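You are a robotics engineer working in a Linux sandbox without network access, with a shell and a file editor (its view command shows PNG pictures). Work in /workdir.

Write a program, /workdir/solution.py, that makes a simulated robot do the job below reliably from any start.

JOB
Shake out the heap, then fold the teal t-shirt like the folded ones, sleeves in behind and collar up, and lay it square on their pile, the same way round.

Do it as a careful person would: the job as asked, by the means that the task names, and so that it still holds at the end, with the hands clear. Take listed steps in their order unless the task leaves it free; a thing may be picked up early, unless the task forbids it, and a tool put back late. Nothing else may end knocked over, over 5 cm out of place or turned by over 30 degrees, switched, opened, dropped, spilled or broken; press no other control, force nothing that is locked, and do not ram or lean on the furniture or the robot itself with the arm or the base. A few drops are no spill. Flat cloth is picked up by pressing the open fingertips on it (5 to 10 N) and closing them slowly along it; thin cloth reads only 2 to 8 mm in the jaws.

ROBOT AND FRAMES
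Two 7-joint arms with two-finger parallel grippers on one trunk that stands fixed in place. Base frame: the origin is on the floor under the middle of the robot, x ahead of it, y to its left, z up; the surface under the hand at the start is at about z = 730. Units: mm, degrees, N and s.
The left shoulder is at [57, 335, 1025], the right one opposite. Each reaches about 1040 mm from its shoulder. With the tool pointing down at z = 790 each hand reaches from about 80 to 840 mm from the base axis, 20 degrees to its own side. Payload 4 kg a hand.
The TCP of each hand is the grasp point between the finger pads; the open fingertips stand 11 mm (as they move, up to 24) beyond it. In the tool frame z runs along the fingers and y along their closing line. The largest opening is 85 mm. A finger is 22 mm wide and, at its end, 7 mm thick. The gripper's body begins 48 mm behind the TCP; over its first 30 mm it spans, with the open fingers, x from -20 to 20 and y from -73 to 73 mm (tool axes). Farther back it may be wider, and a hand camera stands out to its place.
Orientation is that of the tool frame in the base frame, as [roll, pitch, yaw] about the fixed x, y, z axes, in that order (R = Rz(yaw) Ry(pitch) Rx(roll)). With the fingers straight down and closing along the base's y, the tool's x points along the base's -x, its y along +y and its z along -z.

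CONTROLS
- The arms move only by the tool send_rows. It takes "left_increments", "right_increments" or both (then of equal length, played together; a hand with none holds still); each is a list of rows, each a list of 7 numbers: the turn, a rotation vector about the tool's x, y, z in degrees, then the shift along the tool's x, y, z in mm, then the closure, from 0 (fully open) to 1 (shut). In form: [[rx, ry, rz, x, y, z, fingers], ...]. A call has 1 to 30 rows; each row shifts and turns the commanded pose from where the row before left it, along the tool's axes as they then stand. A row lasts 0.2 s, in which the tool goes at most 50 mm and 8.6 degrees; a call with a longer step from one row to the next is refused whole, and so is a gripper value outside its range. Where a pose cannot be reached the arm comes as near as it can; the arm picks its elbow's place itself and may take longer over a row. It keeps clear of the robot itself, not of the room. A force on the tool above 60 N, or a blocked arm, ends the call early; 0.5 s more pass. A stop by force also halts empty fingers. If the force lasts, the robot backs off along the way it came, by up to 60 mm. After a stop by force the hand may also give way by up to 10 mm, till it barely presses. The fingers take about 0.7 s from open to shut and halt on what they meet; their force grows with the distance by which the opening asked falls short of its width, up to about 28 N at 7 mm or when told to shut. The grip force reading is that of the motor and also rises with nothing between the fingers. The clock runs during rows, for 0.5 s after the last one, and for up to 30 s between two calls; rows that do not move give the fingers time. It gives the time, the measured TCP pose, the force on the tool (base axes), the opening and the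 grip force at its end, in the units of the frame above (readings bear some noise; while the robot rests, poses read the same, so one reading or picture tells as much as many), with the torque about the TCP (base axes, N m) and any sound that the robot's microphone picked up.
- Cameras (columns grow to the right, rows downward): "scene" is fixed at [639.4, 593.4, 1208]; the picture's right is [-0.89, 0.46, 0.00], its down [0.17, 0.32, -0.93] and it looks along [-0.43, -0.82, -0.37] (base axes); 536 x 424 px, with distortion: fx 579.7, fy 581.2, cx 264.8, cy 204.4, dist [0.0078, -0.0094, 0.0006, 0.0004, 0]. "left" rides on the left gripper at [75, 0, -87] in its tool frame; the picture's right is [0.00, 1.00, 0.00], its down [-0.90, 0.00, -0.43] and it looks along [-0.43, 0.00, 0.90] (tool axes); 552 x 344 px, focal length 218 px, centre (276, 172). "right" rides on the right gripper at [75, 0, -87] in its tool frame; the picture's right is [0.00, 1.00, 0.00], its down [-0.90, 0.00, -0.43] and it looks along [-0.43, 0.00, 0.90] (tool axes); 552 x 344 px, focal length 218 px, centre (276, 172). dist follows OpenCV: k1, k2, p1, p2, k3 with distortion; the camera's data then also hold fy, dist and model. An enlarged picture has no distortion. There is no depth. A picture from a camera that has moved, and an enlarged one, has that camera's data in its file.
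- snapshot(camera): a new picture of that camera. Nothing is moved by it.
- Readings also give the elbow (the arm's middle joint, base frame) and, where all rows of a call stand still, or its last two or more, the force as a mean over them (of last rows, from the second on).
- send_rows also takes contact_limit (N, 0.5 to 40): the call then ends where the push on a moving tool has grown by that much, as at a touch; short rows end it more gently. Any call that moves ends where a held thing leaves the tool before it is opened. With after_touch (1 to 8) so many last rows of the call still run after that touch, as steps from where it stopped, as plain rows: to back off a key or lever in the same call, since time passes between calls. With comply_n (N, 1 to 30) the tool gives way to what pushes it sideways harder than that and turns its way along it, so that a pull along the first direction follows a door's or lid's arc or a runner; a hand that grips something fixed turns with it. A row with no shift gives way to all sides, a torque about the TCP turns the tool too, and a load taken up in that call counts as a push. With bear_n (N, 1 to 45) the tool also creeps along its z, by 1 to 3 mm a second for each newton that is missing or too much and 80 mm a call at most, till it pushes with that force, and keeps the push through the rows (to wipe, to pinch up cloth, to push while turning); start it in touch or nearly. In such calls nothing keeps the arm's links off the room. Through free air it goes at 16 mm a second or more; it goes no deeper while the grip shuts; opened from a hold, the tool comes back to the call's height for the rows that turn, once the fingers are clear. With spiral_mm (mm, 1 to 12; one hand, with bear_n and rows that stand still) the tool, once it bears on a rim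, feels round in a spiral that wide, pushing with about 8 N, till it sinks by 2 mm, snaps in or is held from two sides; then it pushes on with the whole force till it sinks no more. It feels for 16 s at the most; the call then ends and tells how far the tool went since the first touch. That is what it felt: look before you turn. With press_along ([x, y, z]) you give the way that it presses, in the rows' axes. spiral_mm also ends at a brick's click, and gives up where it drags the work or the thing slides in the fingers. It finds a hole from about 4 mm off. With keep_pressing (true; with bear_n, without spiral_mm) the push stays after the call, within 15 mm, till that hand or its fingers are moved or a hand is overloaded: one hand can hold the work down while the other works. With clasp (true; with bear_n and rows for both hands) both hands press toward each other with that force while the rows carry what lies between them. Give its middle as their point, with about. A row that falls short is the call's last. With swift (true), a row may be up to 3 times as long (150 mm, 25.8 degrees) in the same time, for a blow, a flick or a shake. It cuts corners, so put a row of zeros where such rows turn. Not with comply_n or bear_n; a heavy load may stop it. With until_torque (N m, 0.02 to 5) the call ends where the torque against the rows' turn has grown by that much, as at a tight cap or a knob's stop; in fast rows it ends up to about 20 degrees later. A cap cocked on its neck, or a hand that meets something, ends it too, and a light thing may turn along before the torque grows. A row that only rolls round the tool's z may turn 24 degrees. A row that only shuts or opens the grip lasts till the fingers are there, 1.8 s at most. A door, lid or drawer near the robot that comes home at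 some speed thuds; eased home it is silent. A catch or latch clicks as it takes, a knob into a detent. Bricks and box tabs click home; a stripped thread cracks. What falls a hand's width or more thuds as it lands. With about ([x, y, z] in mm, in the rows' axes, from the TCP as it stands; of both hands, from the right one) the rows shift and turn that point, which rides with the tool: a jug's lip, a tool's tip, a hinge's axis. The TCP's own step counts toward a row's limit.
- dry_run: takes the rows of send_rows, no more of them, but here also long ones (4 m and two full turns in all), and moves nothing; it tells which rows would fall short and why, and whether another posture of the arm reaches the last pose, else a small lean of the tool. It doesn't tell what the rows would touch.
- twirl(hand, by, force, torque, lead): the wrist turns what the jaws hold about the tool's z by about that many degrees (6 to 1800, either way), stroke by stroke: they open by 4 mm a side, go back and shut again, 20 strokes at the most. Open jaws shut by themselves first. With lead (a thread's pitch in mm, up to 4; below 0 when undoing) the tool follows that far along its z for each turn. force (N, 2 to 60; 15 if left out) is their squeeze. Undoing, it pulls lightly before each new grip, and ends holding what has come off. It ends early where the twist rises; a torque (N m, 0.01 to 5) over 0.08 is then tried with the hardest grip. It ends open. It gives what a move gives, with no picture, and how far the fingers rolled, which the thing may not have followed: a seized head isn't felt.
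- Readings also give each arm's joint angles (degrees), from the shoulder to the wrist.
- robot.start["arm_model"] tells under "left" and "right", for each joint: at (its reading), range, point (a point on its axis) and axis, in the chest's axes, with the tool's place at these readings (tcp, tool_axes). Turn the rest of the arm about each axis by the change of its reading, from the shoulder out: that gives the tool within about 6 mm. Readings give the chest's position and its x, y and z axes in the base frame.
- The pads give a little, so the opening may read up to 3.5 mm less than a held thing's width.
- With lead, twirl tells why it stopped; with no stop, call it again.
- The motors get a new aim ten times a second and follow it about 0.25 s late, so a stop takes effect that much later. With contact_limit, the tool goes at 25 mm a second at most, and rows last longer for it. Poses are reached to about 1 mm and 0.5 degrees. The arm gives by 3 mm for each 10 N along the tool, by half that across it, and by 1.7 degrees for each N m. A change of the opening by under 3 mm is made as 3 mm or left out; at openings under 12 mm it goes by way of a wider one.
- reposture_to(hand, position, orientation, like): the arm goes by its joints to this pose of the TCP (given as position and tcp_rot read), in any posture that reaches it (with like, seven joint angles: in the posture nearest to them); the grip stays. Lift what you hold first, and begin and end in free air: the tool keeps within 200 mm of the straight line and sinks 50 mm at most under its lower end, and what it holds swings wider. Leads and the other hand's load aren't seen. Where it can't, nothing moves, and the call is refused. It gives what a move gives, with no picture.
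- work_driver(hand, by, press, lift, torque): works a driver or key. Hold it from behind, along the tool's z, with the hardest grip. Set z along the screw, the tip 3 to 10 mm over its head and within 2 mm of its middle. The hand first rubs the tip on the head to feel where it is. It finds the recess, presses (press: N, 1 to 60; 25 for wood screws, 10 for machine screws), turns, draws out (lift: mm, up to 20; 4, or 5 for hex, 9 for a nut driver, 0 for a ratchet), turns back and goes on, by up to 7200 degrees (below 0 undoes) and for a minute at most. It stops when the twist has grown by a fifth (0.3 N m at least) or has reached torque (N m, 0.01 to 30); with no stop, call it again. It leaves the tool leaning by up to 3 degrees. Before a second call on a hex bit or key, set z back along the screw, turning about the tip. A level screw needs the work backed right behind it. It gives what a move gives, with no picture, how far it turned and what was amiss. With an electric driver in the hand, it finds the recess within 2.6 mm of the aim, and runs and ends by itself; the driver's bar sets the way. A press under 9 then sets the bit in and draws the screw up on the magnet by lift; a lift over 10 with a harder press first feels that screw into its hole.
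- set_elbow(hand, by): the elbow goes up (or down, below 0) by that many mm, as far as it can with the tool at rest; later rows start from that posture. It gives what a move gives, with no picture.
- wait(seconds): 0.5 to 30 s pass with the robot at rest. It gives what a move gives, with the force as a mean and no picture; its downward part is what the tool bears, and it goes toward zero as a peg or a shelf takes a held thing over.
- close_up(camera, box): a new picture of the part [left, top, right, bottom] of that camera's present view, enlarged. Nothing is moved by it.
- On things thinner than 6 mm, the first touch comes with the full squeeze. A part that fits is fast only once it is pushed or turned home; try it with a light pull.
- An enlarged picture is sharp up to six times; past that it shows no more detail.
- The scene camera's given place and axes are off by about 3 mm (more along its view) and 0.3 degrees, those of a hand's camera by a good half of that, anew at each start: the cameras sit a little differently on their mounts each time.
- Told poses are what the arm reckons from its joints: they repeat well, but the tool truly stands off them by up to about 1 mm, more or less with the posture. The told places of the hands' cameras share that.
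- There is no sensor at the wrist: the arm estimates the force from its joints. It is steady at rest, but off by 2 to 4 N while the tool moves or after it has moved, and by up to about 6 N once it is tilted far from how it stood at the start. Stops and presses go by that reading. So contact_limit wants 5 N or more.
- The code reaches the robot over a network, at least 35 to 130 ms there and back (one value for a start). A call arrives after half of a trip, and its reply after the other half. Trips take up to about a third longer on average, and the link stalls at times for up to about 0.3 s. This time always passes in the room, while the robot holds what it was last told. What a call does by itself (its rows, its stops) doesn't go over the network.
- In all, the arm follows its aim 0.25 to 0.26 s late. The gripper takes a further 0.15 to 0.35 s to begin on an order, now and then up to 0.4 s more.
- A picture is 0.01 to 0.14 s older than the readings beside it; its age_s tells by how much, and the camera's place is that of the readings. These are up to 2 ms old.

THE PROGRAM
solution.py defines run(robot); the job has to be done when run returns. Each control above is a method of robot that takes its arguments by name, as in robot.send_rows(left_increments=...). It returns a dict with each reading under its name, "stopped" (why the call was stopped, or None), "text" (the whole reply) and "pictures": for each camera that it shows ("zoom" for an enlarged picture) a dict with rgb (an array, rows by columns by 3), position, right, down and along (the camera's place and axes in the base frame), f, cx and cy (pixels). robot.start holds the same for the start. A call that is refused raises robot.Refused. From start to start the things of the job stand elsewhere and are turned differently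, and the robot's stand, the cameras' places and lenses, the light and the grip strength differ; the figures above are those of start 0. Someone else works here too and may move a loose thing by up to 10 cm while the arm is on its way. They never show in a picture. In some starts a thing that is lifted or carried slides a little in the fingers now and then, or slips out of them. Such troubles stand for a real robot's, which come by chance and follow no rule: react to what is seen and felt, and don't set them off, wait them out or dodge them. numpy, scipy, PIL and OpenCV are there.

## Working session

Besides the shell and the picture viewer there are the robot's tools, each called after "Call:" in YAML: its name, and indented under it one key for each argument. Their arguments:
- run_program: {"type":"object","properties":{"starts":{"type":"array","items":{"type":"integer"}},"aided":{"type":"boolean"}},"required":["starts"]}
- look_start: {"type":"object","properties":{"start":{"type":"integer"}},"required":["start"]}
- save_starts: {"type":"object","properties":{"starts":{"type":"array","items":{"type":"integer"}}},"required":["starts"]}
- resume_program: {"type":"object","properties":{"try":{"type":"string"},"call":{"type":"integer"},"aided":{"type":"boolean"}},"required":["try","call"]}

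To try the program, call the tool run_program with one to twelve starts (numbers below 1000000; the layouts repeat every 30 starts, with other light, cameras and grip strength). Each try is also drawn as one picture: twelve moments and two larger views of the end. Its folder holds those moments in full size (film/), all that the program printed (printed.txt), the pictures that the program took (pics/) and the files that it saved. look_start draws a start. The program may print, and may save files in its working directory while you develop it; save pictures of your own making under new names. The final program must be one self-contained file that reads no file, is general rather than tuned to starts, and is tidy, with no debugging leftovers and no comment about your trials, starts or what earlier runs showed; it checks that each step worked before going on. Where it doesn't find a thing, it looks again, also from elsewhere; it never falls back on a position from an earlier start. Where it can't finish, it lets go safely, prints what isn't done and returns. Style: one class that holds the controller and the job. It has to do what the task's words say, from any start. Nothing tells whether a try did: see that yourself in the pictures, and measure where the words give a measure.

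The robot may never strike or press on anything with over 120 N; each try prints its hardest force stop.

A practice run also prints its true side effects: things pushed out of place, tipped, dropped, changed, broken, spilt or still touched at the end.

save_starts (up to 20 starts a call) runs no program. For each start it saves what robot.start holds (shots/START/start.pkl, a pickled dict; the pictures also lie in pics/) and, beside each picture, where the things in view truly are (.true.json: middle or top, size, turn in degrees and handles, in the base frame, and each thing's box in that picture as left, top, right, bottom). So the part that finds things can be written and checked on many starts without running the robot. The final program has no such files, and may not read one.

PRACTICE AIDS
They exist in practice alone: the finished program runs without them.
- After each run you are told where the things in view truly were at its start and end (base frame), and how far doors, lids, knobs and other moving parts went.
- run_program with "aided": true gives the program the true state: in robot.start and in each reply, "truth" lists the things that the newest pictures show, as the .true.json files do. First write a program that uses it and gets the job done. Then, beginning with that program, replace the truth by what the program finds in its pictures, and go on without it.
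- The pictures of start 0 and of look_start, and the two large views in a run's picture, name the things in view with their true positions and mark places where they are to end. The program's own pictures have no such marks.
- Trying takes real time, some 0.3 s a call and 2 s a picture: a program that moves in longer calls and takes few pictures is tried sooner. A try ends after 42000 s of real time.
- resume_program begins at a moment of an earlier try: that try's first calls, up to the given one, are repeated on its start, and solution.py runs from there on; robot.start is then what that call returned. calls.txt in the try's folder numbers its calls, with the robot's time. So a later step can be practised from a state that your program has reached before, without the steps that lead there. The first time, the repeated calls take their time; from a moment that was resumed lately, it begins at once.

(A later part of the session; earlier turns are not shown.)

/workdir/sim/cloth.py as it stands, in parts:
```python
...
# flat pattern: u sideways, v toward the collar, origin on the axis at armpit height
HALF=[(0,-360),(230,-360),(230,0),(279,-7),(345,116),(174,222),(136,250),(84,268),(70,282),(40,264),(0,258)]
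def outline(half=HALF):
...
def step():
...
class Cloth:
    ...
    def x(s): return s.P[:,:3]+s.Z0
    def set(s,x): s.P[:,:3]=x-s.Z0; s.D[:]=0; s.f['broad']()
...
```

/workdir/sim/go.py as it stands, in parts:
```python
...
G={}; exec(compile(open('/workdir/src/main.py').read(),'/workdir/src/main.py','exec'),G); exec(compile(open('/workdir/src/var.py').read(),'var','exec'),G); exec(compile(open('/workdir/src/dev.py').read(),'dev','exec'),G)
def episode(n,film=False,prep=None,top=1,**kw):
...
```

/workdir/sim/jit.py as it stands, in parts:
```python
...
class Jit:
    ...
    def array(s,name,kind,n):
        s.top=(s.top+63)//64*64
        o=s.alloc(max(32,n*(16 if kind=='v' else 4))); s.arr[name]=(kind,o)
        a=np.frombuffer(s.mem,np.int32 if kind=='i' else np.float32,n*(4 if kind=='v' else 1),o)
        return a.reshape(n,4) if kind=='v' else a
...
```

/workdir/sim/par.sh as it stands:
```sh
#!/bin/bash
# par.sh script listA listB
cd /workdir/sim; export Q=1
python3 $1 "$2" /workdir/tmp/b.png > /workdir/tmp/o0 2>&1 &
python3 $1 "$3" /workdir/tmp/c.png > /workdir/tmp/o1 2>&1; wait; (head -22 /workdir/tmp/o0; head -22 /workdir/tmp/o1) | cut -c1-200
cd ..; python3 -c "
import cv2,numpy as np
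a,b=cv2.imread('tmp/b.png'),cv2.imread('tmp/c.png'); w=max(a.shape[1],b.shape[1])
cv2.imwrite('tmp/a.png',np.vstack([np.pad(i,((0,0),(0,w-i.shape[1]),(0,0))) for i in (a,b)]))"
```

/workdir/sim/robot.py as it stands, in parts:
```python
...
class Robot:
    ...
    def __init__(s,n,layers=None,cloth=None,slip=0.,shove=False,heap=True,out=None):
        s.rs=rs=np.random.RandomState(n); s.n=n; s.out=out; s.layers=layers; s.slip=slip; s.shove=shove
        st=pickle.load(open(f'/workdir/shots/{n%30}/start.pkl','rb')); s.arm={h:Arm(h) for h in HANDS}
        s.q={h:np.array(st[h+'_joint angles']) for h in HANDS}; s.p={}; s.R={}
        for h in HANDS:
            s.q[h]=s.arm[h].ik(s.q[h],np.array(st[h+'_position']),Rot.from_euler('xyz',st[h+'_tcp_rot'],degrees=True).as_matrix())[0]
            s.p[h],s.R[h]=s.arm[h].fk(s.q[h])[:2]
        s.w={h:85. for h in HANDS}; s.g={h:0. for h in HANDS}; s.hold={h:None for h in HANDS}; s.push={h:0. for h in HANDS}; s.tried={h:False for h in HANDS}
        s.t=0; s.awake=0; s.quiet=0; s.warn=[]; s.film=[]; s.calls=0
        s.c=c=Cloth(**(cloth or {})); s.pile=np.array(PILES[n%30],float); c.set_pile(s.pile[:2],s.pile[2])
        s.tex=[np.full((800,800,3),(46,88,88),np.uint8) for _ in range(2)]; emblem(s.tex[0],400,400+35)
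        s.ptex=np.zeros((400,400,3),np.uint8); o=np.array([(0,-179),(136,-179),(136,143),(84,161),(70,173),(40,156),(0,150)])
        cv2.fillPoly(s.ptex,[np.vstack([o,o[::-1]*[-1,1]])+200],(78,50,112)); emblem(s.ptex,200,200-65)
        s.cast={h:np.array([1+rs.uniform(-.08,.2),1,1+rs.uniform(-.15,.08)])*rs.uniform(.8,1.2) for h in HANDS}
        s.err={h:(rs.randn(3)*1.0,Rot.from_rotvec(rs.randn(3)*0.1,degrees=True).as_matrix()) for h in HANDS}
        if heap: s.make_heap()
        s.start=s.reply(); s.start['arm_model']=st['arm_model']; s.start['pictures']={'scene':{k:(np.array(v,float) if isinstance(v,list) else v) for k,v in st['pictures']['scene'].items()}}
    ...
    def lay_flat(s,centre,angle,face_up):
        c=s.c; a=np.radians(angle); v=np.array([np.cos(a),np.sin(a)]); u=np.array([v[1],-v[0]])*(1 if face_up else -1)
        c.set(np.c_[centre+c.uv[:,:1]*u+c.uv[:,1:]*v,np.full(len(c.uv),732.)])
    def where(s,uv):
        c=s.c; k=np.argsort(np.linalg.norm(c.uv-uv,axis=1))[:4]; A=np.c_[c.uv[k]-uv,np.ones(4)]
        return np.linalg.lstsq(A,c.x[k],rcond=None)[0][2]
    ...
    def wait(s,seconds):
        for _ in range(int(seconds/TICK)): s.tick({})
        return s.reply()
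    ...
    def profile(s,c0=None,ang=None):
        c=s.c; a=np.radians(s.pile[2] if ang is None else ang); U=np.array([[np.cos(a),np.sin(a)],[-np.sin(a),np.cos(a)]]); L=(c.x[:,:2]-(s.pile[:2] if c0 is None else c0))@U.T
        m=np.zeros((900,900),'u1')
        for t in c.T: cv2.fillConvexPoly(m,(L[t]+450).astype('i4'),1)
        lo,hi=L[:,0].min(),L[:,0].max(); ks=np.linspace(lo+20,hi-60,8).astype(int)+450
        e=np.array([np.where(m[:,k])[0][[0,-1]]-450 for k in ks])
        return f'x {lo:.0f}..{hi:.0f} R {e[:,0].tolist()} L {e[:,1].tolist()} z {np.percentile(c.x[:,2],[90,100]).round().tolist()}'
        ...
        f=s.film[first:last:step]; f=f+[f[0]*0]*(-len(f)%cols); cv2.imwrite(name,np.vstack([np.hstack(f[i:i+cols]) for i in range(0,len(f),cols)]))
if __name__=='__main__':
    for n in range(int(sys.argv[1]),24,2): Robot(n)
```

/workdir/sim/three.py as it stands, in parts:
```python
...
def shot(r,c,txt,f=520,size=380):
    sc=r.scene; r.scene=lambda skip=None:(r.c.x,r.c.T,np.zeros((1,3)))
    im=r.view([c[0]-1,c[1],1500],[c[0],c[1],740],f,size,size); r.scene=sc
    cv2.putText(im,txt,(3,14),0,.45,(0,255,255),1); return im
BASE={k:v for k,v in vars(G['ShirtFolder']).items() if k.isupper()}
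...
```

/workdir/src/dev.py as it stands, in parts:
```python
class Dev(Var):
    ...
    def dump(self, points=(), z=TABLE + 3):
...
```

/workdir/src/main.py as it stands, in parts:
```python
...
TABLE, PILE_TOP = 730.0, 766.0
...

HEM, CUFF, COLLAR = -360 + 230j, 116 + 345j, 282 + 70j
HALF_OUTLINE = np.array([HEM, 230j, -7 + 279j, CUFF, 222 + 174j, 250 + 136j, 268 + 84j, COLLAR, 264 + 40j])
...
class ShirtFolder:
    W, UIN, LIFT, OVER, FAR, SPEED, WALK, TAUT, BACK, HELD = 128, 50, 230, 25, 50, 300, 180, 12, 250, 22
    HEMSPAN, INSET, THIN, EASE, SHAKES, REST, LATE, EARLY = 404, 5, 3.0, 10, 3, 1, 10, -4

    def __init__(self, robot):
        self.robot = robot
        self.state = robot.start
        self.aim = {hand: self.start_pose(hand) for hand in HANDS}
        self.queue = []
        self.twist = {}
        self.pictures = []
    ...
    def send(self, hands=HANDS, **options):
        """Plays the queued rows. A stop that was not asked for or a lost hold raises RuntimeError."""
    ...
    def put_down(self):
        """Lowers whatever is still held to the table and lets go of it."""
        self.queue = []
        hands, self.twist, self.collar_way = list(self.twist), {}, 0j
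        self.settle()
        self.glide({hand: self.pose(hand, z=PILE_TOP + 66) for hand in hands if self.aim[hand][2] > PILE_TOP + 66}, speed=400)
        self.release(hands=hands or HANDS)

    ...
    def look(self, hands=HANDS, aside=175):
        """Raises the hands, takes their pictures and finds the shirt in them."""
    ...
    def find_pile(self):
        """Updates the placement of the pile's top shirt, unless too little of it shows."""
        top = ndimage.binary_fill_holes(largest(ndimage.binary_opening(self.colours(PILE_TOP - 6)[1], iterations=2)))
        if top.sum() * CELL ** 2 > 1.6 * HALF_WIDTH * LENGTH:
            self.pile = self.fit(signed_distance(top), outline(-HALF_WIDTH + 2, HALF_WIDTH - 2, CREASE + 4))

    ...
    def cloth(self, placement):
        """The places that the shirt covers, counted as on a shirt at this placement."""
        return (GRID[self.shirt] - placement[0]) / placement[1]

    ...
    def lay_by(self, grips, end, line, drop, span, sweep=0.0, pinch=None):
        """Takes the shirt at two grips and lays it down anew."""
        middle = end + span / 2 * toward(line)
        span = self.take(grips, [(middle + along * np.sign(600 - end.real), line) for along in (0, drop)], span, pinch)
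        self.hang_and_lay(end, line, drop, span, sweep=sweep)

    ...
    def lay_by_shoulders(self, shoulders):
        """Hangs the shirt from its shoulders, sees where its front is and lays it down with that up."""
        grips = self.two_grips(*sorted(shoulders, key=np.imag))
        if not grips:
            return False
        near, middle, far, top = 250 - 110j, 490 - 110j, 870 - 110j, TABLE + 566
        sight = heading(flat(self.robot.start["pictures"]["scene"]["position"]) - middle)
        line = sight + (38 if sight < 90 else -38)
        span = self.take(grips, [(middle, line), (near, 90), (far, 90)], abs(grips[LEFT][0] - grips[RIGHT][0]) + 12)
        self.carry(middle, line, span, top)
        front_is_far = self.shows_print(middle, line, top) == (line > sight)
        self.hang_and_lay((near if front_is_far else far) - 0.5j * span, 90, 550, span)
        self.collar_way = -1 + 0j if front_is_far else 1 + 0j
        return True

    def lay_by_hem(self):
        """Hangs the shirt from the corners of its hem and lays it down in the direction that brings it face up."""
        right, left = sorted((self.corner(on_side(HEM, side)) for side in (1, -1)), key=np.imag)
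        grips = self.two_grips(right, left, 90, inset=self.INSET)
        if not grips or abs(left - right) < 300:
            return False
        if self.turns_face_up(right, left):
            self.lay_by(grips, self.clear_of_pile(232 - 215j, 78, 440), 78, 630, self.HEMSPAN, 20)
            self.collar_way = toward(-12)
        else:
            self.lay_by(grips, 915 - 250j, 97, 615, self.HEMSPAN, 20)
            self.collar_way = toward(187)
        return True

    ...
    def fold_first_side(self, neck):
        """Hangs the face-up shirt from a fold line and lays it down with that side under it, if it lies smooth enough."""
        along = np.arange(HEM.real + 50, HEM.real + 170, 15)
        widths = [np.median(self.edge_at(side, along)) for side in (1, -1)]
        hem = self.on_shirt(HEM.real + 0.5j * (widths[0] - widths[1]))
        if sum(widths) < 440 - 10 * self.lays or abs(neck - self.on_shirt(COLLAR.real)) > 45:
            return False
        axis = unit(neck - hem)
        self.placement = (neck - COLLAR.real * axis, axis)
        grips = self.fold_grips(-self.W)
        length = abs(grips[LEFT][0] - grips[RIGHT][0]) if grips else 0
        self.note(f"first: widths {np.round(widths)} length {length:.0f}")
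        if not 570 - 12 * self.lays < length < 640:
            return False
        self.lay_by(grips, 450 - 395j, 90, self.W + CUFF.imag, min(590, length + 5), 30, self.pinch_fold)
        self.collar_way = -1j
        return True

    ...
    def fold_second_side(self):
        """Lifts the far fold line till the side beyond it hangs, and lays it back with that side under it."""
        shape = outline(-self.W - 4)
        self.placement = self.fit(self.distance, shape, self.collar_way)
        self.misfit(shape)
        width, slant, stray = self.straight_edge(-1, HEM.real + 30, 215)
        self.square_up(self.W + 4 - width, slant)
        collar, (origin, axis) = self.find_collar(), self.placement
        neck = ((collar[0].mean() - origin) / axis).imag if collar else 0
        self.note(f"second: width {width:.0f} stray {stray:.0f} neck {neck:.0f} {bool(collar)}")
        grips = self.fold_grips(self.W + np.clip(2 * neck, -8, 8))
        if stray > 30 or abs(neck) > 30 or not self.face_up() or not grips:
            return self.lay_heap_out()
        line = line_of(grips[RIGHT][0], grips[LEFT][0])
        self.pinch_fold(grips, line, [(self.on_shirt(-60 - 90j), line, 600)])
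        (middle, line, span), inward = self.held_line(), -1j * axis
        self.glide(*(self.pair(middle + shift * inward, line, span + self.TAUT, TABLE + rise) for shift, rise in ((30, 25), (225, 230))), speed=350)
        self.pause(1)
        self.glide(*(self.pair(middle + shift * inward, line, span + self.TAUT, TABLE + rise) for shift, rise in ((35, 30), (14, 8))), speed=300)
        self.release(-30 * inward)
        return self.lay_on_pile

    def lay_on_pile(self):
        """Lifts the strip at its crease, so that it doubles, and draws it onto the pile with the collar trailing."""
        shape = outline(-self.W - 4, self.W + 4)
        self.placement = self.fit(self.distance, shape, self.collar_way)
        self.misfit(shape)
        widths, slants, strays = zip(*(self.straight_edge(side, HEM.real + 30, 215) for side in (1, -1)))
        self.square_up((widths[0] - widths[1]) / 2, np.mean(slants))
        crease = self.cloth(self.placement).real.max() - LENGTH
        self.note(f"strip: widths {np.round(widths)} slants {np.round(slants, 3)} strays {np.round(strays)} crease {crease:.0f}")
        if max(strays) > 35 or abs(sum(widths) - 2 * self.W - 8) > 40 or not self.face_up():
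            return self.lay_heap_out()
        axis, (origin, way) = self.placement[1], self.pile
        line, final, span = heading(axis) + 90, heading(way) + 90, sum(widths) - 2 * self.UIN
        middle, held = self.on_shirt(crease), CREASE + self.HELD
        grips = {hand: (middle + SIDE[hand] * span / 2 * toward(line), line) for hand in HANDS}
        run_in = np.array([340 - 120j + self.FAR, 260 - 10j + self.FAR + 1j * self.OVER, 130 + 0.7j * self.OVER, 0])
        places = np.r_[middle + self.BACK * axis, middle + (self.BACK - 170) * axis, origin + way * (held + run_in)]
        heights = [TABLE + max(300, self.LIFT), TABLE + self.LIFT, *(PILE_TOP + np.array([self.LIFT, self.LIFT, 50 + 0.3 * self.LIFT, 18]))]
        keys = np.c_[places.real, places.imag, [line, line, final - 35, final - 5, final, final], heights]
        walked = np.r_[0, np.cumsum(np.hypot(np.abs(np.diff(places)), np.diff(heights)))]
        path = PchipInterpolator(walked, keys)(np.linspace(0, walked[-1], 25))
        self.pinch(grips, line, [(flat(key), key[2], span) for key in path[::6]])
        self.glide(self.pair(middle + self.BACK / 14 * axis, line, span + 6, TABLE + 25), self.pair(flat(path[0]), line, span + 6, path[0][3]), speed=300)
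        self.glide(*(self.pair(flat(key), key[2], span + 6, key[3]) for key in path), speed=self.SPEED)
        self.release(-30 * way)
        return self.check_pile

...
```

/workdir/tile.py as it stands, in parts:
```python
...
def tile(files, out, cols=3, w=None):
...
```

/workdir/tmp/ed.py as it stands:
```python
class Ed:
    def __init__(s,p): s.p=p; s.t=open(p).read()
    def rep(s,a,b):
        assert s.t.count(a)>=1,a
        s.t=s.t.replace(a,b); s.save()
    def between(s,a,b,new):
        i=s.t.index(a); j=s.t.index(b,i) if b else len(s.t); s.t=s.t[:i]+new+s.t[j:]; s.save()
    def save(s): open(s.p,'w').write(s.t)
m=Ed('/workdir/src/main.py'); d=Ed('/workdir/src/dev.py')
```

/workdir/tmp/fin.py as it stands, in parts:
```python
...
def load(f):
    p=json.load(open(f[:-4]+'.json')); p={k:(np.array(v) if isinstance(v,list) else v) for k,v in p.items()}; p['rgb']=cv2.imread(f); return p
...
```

```bash
cd /workdir; cp src/main.py tmp/main_v4.py; cat > tmp/e6.py <<'EOF'
exec(open('/workdir/tmp/ed.py').read())
m.rep("HEM, CUFF, COLLAR = -360 + 230j,","HEM, CUFF, COLLAR = -394 + 230j,")
m.rep('''        if not 570 - 12 * self.lays < length < 640:
            return False
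        self.lay_by(grips, 450 - 395j, 90, self.W + CUFF.imag, min(590, length + 5), 30, self.pinch_fold)''','''        if not 600 - 12 * self.lays < length < 665:
            return False
        self.lay_by(grips, 450 - 400j, 90, self.W + CUFF.imag, np.clip(636, length, length + 15) + self.FIRST, 30, self.pinch_fold)''')
m.rep("HEMSPAN, INSET,","FIRST, HEMSPAN, INSET,"); m.rep("EARLY = 404, 5,","EARLY = 10, 412, 5,")
m.rep("78, 630, self.HEMSPAN","78, 660, self.HEMSPAN"); m.rep("915 - 250j, 97, 615,","925 - 250j, 97, 650,")
m.rep("TABLE + 566","TABLE + 596"); m.rep("- 0.5j * span, 90, 550, span)","- 0.5j * span, 90, 580, span)")
m.rep("heights = [TABLE + max(300, self.LIFT),","heights = [TABLE + self.H0,")
m.rep("W, UIN, LIFT,","H0, W, UIN, LIFT,"); m.rep("HELD = 128,","HELD = 300, 128,")
c=Ed('/workdir/sim/cloth.py'); c.rep("HALF=[(0,-360),(230,-360)","HALF=[(0,-394),(230,-394)")
r=Ed('/workdir/sim/robot.py'); r.rep("np.full((800,800,3)","np.full((800,800,3)")
EOF
python3 tmp/e6.py; rm sim/heaps/*; cd sim; cat > st.py <<'EOF'
from three import *
def run(n,par={},cloth={},layers=None,ims=None):
    "from a cached strip on"
    for k,v in {**BASE,**par}.items(): setattr(G['Var'],k,v)
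    name=f"/workdir/sim/heaps/strip{n}_{cloth.get('bend',9)}_{par.get('KEY','')}.pkl"
    def prep(r,s):
        if not os.path.exists(name):
            r.lay_flat(np.array([630,-140])+r.rs.uniform(-10,10,2),-12+r.rs.uniform(-3,3),True); s.collar_way=1+0j; step=s.shake_out
            for k in range(2):
                s.look(); s.find_pile(); step=step(); s.send(); r.wait(1)
            print('   made',step==s.lay_on_pile,r.profile(r.where([0,-40])[:2],-90)); pickle.dump(r.c.x,open(name,'wb'))
        r.c.set(pickle.load(open(name,'rb'))); r.quiet=0; r.wait(.5); s.collar_way=-1j; step=getattr(s,par.get('STEP','lay_on_pile')); r.on=1
        for k in range(par.get('STEPS',2)):
            s.look(); s.find_pile(); r.layers=layers if k==0 else None
            try: step=step()
            except RuntimeError as e: print('  X',e); s.put_down()
            s.send(); r.wait(1); last=step==s.check_pile
            ims.append(shot(r,r.pile if last else r.c.x.mean(0),f'{n} {list(par.values())} {list(cloth.values())} {layers}',520 if last else 430))
            if last: print(' ',n,r.profile(),list(par.values()),list(cloth.values()),layers); break
        for w in r.warn[:3]: print('    ',w[:150])
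    return episode(n,prep=prep,heap=False,film=FILM,cloth=cloth)
FILM=False
if __name__=='__main__':
    ims=[]
    for a in eval(sys.argv[1]): run(*a,ims=ims)
    tile(ims,sys.argv[2],int(os.environ.get('COLS',6)),310)
EOF
time ./par.sh st.py "[(n,dict(H0=h,LIFT=l),{},1) for n in (11,) for h,l in ((300,150),(300,220),(220,220),(220,150),(150,150),(110,110))]" "[(n,dict(H0=h,LIFT=l),dict(bend=13),1) for n in (11,) for h,l in ((300,150),(300,220),(220,220),(220,150),(150,150),(110,110))]"
```

```text
   made True x -354..311 R [-139, -134, -128, -131, -130, -131, -128, -134] L [122, 121, 118, 117, 119, 122, 122, 120] z [750.0, 762.0]
  11 x -170..184 R [-131, -145, -157, -171, -191, -194, -204, -178] L [104, 134, 141, 139, 145, 157, 168, 171] z [796.0, 811.0] [300, 150] [] 1
     SELF left wrist right cam 8 at [ 631. -247.  971.] [ 471. -256.  972.]
  11 x -173..185 R [-105, -128, -144, -162, -172, -185, -202, -170] L [110, 140, 155, 160, 169, 174, 183, 149] z [798.0, 826.0] [300, 220] [] 1
     SELF left wrist right cam 9 at [ 631. -247.  971.] [ 471. -256.  972.]
  11 x -169..181 R [-116, -139, -145, -148, -156, -159, -161, -153] L [112, 130, 136, 145, 157, 161, 171, 145] z [801.0, 824.0] [220, 220] [] 1
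  11 x -178..180 R [-113, -120, -127, -143, -149, -148, -151, -123] L [123, 129, 142, 140, 142, 149, 154, 146] z [801.0, 823.0] [220, 150] [] 1
  11 x -169..182 R [-124, -157, -163, -167, -160, -160, -163, -153] L [121, 127, 129, 135, 137, 140, 147, 154] z [798.0, 819.0] [150, 150] [] 1
  11 x -171..179 R [-110, -119, -132, -134, -134, -161, -145, -142] L [104, 122, 121, 129, 136, 139, 145, 152] z [801.0, 827.0] [110, 110] [] 1
   made True x -353..316 R [-136, -131, -126, -129, -125, -128, -124, -131] L [127, 125, 123, 125, 123, 128, 128, 135] z [750.0, 759.0]
  11 x -183..179 R [-112, -140, -159, -182, -206, -205, -211, -163] L [128, 148, 178, 202, 202, 199, 218, 162] z [785.0, 808.0] [300, 150] [13] 1
  11 x -183..179 R [-119, -137, -146, -166, -186, -205, -210, -196] L [126, 142, 151, 166, 180, 174, 187, 138] z [790.0, 811.0] [300, 220] [13] 1
  11 x -183..180 R [-116, -136, -155, -171, -182, -195, -214, -214] L [125, 147, 151, 158, 164, 173, 173, 156] z [796.0, 815.0] [220, 220] [13] 1
  11 x -183..174 R [-110, -132, -136, -134, -139, -147, -145, -128] L [129, 141, 142, 141, 144, 149, 153, 155] z [801.0, 837.0] [220, 150] [13] 1
  11 x -178..178 R [-113, -123, -127, -141, -149, -153, -161, -159] L [127, 136, 141, 141, 145, 144, 148, 153] z [798.0, 825.0] [150, 150] [13] 1
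  11 x -178..176 R [-106, -118, -119, -138, -144, -152, -165, -155] L [128, 138, 134, 135, 135, 133, 133, 137] z [802.0, 829.0] [110, 110] [13] 1
real	0m49.711s
user	1m35.451s
sys	0m1.618s
```

View /workdir/tmp/a.png

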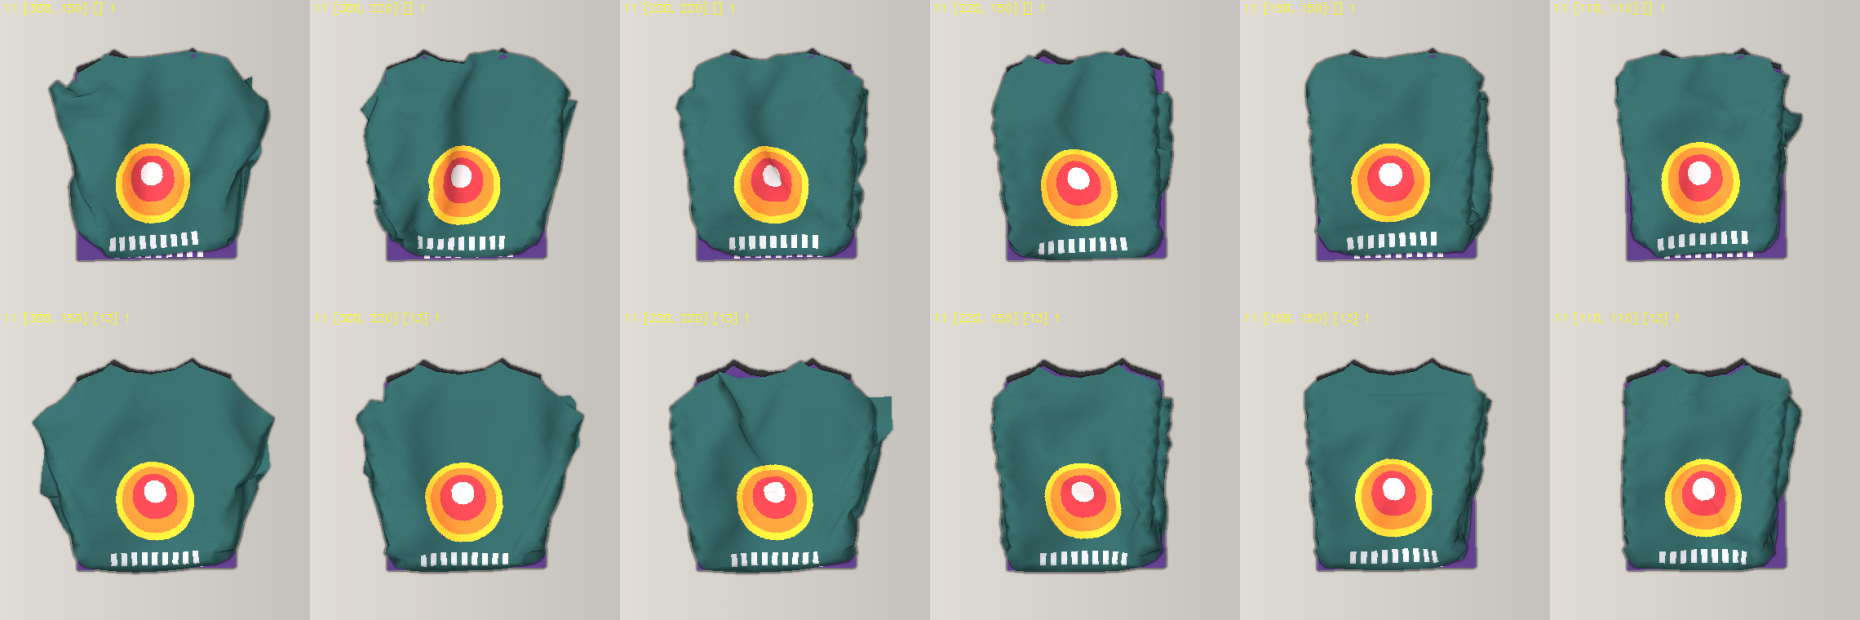

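```bash
cd /workdir; ls; wc -l src/*.py; cat src/var.py; cat src/dev.py
```

```text
base.py
core.py
e1.py
e2.py
e3.py
kin.py
mk.sh
mock0.py
pics
runs
shots
sim
solution.py
src
start0
tile.py
tmp
vis.py
  209 src/a_base.py
  166 src/dev.py
  860 src/main.py
    4 src/var.py
 1239 total


class Var(ShirtFolder):
    pass


class Dev(Var):
    folder = "."

    def __init__(self, robot):
        import time
        self.t0, self.count, self.truth = time.time(), 0, None
        self.file = open(self.folder + "/log.txt", "a")
        super().__init__(robot)
        for name in ("lay_by_diagonal", "hang_and_trail", "hang_and_lay", "shake_out", "fold_first_side", "lay_by_shoulders", "lay_by_hem",
                     "fold_second_side", "lay_on_pile", "check_pile", "put_down", "pinch", "pinch_fold"):
            if hasattr(self, name):
                setattr(self, name, self.traced(name, getattr(self, name)))

    def log(self, *a):
        import time
        print(f"[{time.time() - self.t0:5.0f} c{self.state['clock']:6.1f}]", *a, file=self.file, flush=True)

    note = log

    def find_collar(self):
        found = super().find_collar()
        self.log("   collar", found and np.round(found))
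        self.marks = np.ravel(found) if found else ()
        return found

    def report(self, *a):
        r, v = self.state, lambda x: ",".join(f"{k:.0f}" for k in x)
        self.log(*a, *[f"| {h[0]} {v(r[h + '_position'])} e{v(self.position(h) - self.aim[h][:3])} F{v(r[h + '_wrist_force'])} w{r[h + '_grip_width']} g{r[h + '_finger_force']:.0f} q{v(r[h + '_joint angles'])} el{v(r[h + '_elbow'] - self.joints(h, self.aim[h])[2])}" for h in HANDS])
        for line in r["text"].split("\n"):
            if line.strip() and not line.startswith(("left_", "right_", "chest", "clock")) and "allow" not in line:
                self.log("     !!", line)

    def reposture(self, *a, **k):
        super().reposture(*a, **k)
        self.report("went", a[0])

    def traced(self, name, method):
        def call(*a, **k):
            import re
            self.log(">>", name, re.sub(r"np\.\w+|\.\d+", "", str(a)) if a else "")
            try:
                return method(*a, **k)
            except Exception as error:
                self.log("XX", name, repr(error))
                raise
        return call

    def send(self, *a, **k):
        rows = len(self.queue)
        try:
            super().send(*a, **k)
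        finally:
            if rows: self.report(f"sent {rows}", *k)

    def look(self, *a, **k):
        super().look(*a, **k)
        self.count += 1
        self.marks = ()
        self.dump()

    def find_pile(self):
        old = self.pile
        super().find_pile()
        if old is None or abs(old[0] - self.pile[0]) > 3:
            self.log("   pile middle", np.round(self.pile[0] + self.pile[1] * (CREASE + LENGTH / 2)), round(heading(self.pile[1]), 1))

    def misfit(self, shape):
        gaps, beyond = super().misfit(shape)
        self.log(f"   misfit {np.round(self.placement[0])} {heading(self.placement[1]):.0f} within12 {(np.abs(gaps) < 12).mean():.2f} within25 {(np.abs(gaps) < 25).mean():.2f} max {gaps.max():.0f} beyond {beyond:.0f} up {self.face_up()}")
        self.dump(self.on_shirt(shape[0]))
        return gaps, beyond

    def pinch(self, grips, *a):
        for hand, (place, yaw) in grips.items():
            for pad in (0.5j * JAW, -0.5j * JAW):
                ends = [tuple(int(v) for v in cell(place + (pad + e) * toward(yaw))[::-1]) for e in (11, -11)]
                cv2.line(self.image, *ends, (0, 0, 255) if hand == RIGHT else (255, 80, 0), 2)
        self.write()
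        super().pinch(grips, *a)

    def dump(self, points=(), z=TABLE + 3):
        total, weight = 0, 1e-6
        clear = cv2.fillPoly(np.ones((344, 552), np.float32), [FINGERS_IN_VIEW, FINGERS_IN_VIEW * [-1, 1] + [552, 0]], 0)
        for p in self.pictures:
            rays = np.dstack([GRID.real, GRID.imag, np.full(GRID.shape, z)]) - p["position"]
            depth = np.maximum(rays @ p["along"], 1)
            px = np.float32(np.dstack([p[c] - 0.5 + p["f"] * (rays @ p[a]) / depth for c, a in (("cx", "right"), ("cy", "down"))]))
            w = (cv2.remap(clear, px, None, cv2.INTER_LINEAR) > 0.99) * (600 / np.linalg.norm(rays, axis=2)) ** 30
            rgb = cv2.remap(np.float32(p["rgb"]), px, None, cv2.INTER_CUBIC)
            total, weight = total + w[..., None] * rgb * 225 / np.percentile(rgb, 80, axis=(0, 1)), weight + w[..., None]
        self.image = np.ascontiguousarray(np.clip(total / weight, 0, 255).astype(np.uint8)[:, :, ::-1])
        for row, column in cell(np.asarray(points, complex)).T:
            if 0 <= row < GRID.shape[0] - 1 and 0 <= column < GRID.shape[1] - 1:
                self.image[int(row + 0.5), int(column + 0.5)] = (0, 0, 255)
        for mark in getattr(self, "marks", ()):
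            cv2.circle(self.image, tuple(int(v) for v in cell(mark)[::-1]), 3, (0, 255, 255), 1)
        self.write()

    def write(self):
        cv2.imwrite(f"{self.folder}/dbg_{self.count:02d}.png", self.image[::-1, ::-1])


class Real(Dev):
    """Adds pictures during the folds, the true state and a limit of real time."""

    def __init__(self, robot):
        super().__init__(robot)
        self.folding = False
        seed = int(abs(robot.start["right_position"][0] * 10 + robot.start["left_position"][1] * 70))
        for k, (name, values) in enumerate(CHOICES.items()):
            setattr(self, name, values[np.random.RandomState(seed + k).randint(len(values))])
        self.log("choices", {name: getattr(self, name) for name in CHOICES})

    def traced(self, name, method):
        inner = super().traced(name, method)

        def call(*a, **k):
            if name in ("fold_first_side", "fold_second_side", "lay_on_pile"):
                self.folding = True
            if name in ("shake_out", "lay_by_diagonal", "put_down", "lay_by_hem", "lay_by_shoulders"):
                self.folding = False
            return inner(*a, **k)
        return call

    def snap(self, *cameras):
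        for camera in cameras:
            reply = self.robot.snapshot(camera=camera)
        self.log("   snap", cameras)

    def squeeze(self, hands, openings):
        super().squeeze(hands, openings)
        if self.folding:
            self.snap(*hands)

    def release(self, *a, **k):
        if self.folding and self.twist:
            self.send()
            self.snap(*self.twist, "scene")
        super().release(*a, **k)

    def look(self, hands=HANDS, aside=175):
        import time
        snapshot = self.robot.snapshot
        super().look(hands, aside)
        if len(hands) == 2:
            for thing in (self.robot.snapshot(camera="scene").get("truth") or []):
                if "teal" in thing["name"] or self.count == 1:
                    self.log("   truth", {k: v for k, v in thing.items() if k not in ("name", "box")})
            if time.time() - self.t0 > LIMIT:
                raise TimeoutError


def run(robot):
    import traceback
    job = Real(robot)
    try:
        job.work()
    except Exception:
        job.log(traceback.format_exc())
    job.log("end")


LIMIT = 8500
CHOICES = dict(W=(128, 134), UIN=(30, 50), LIFT=(150, 220), HEMSPAN=(404, 420))
```

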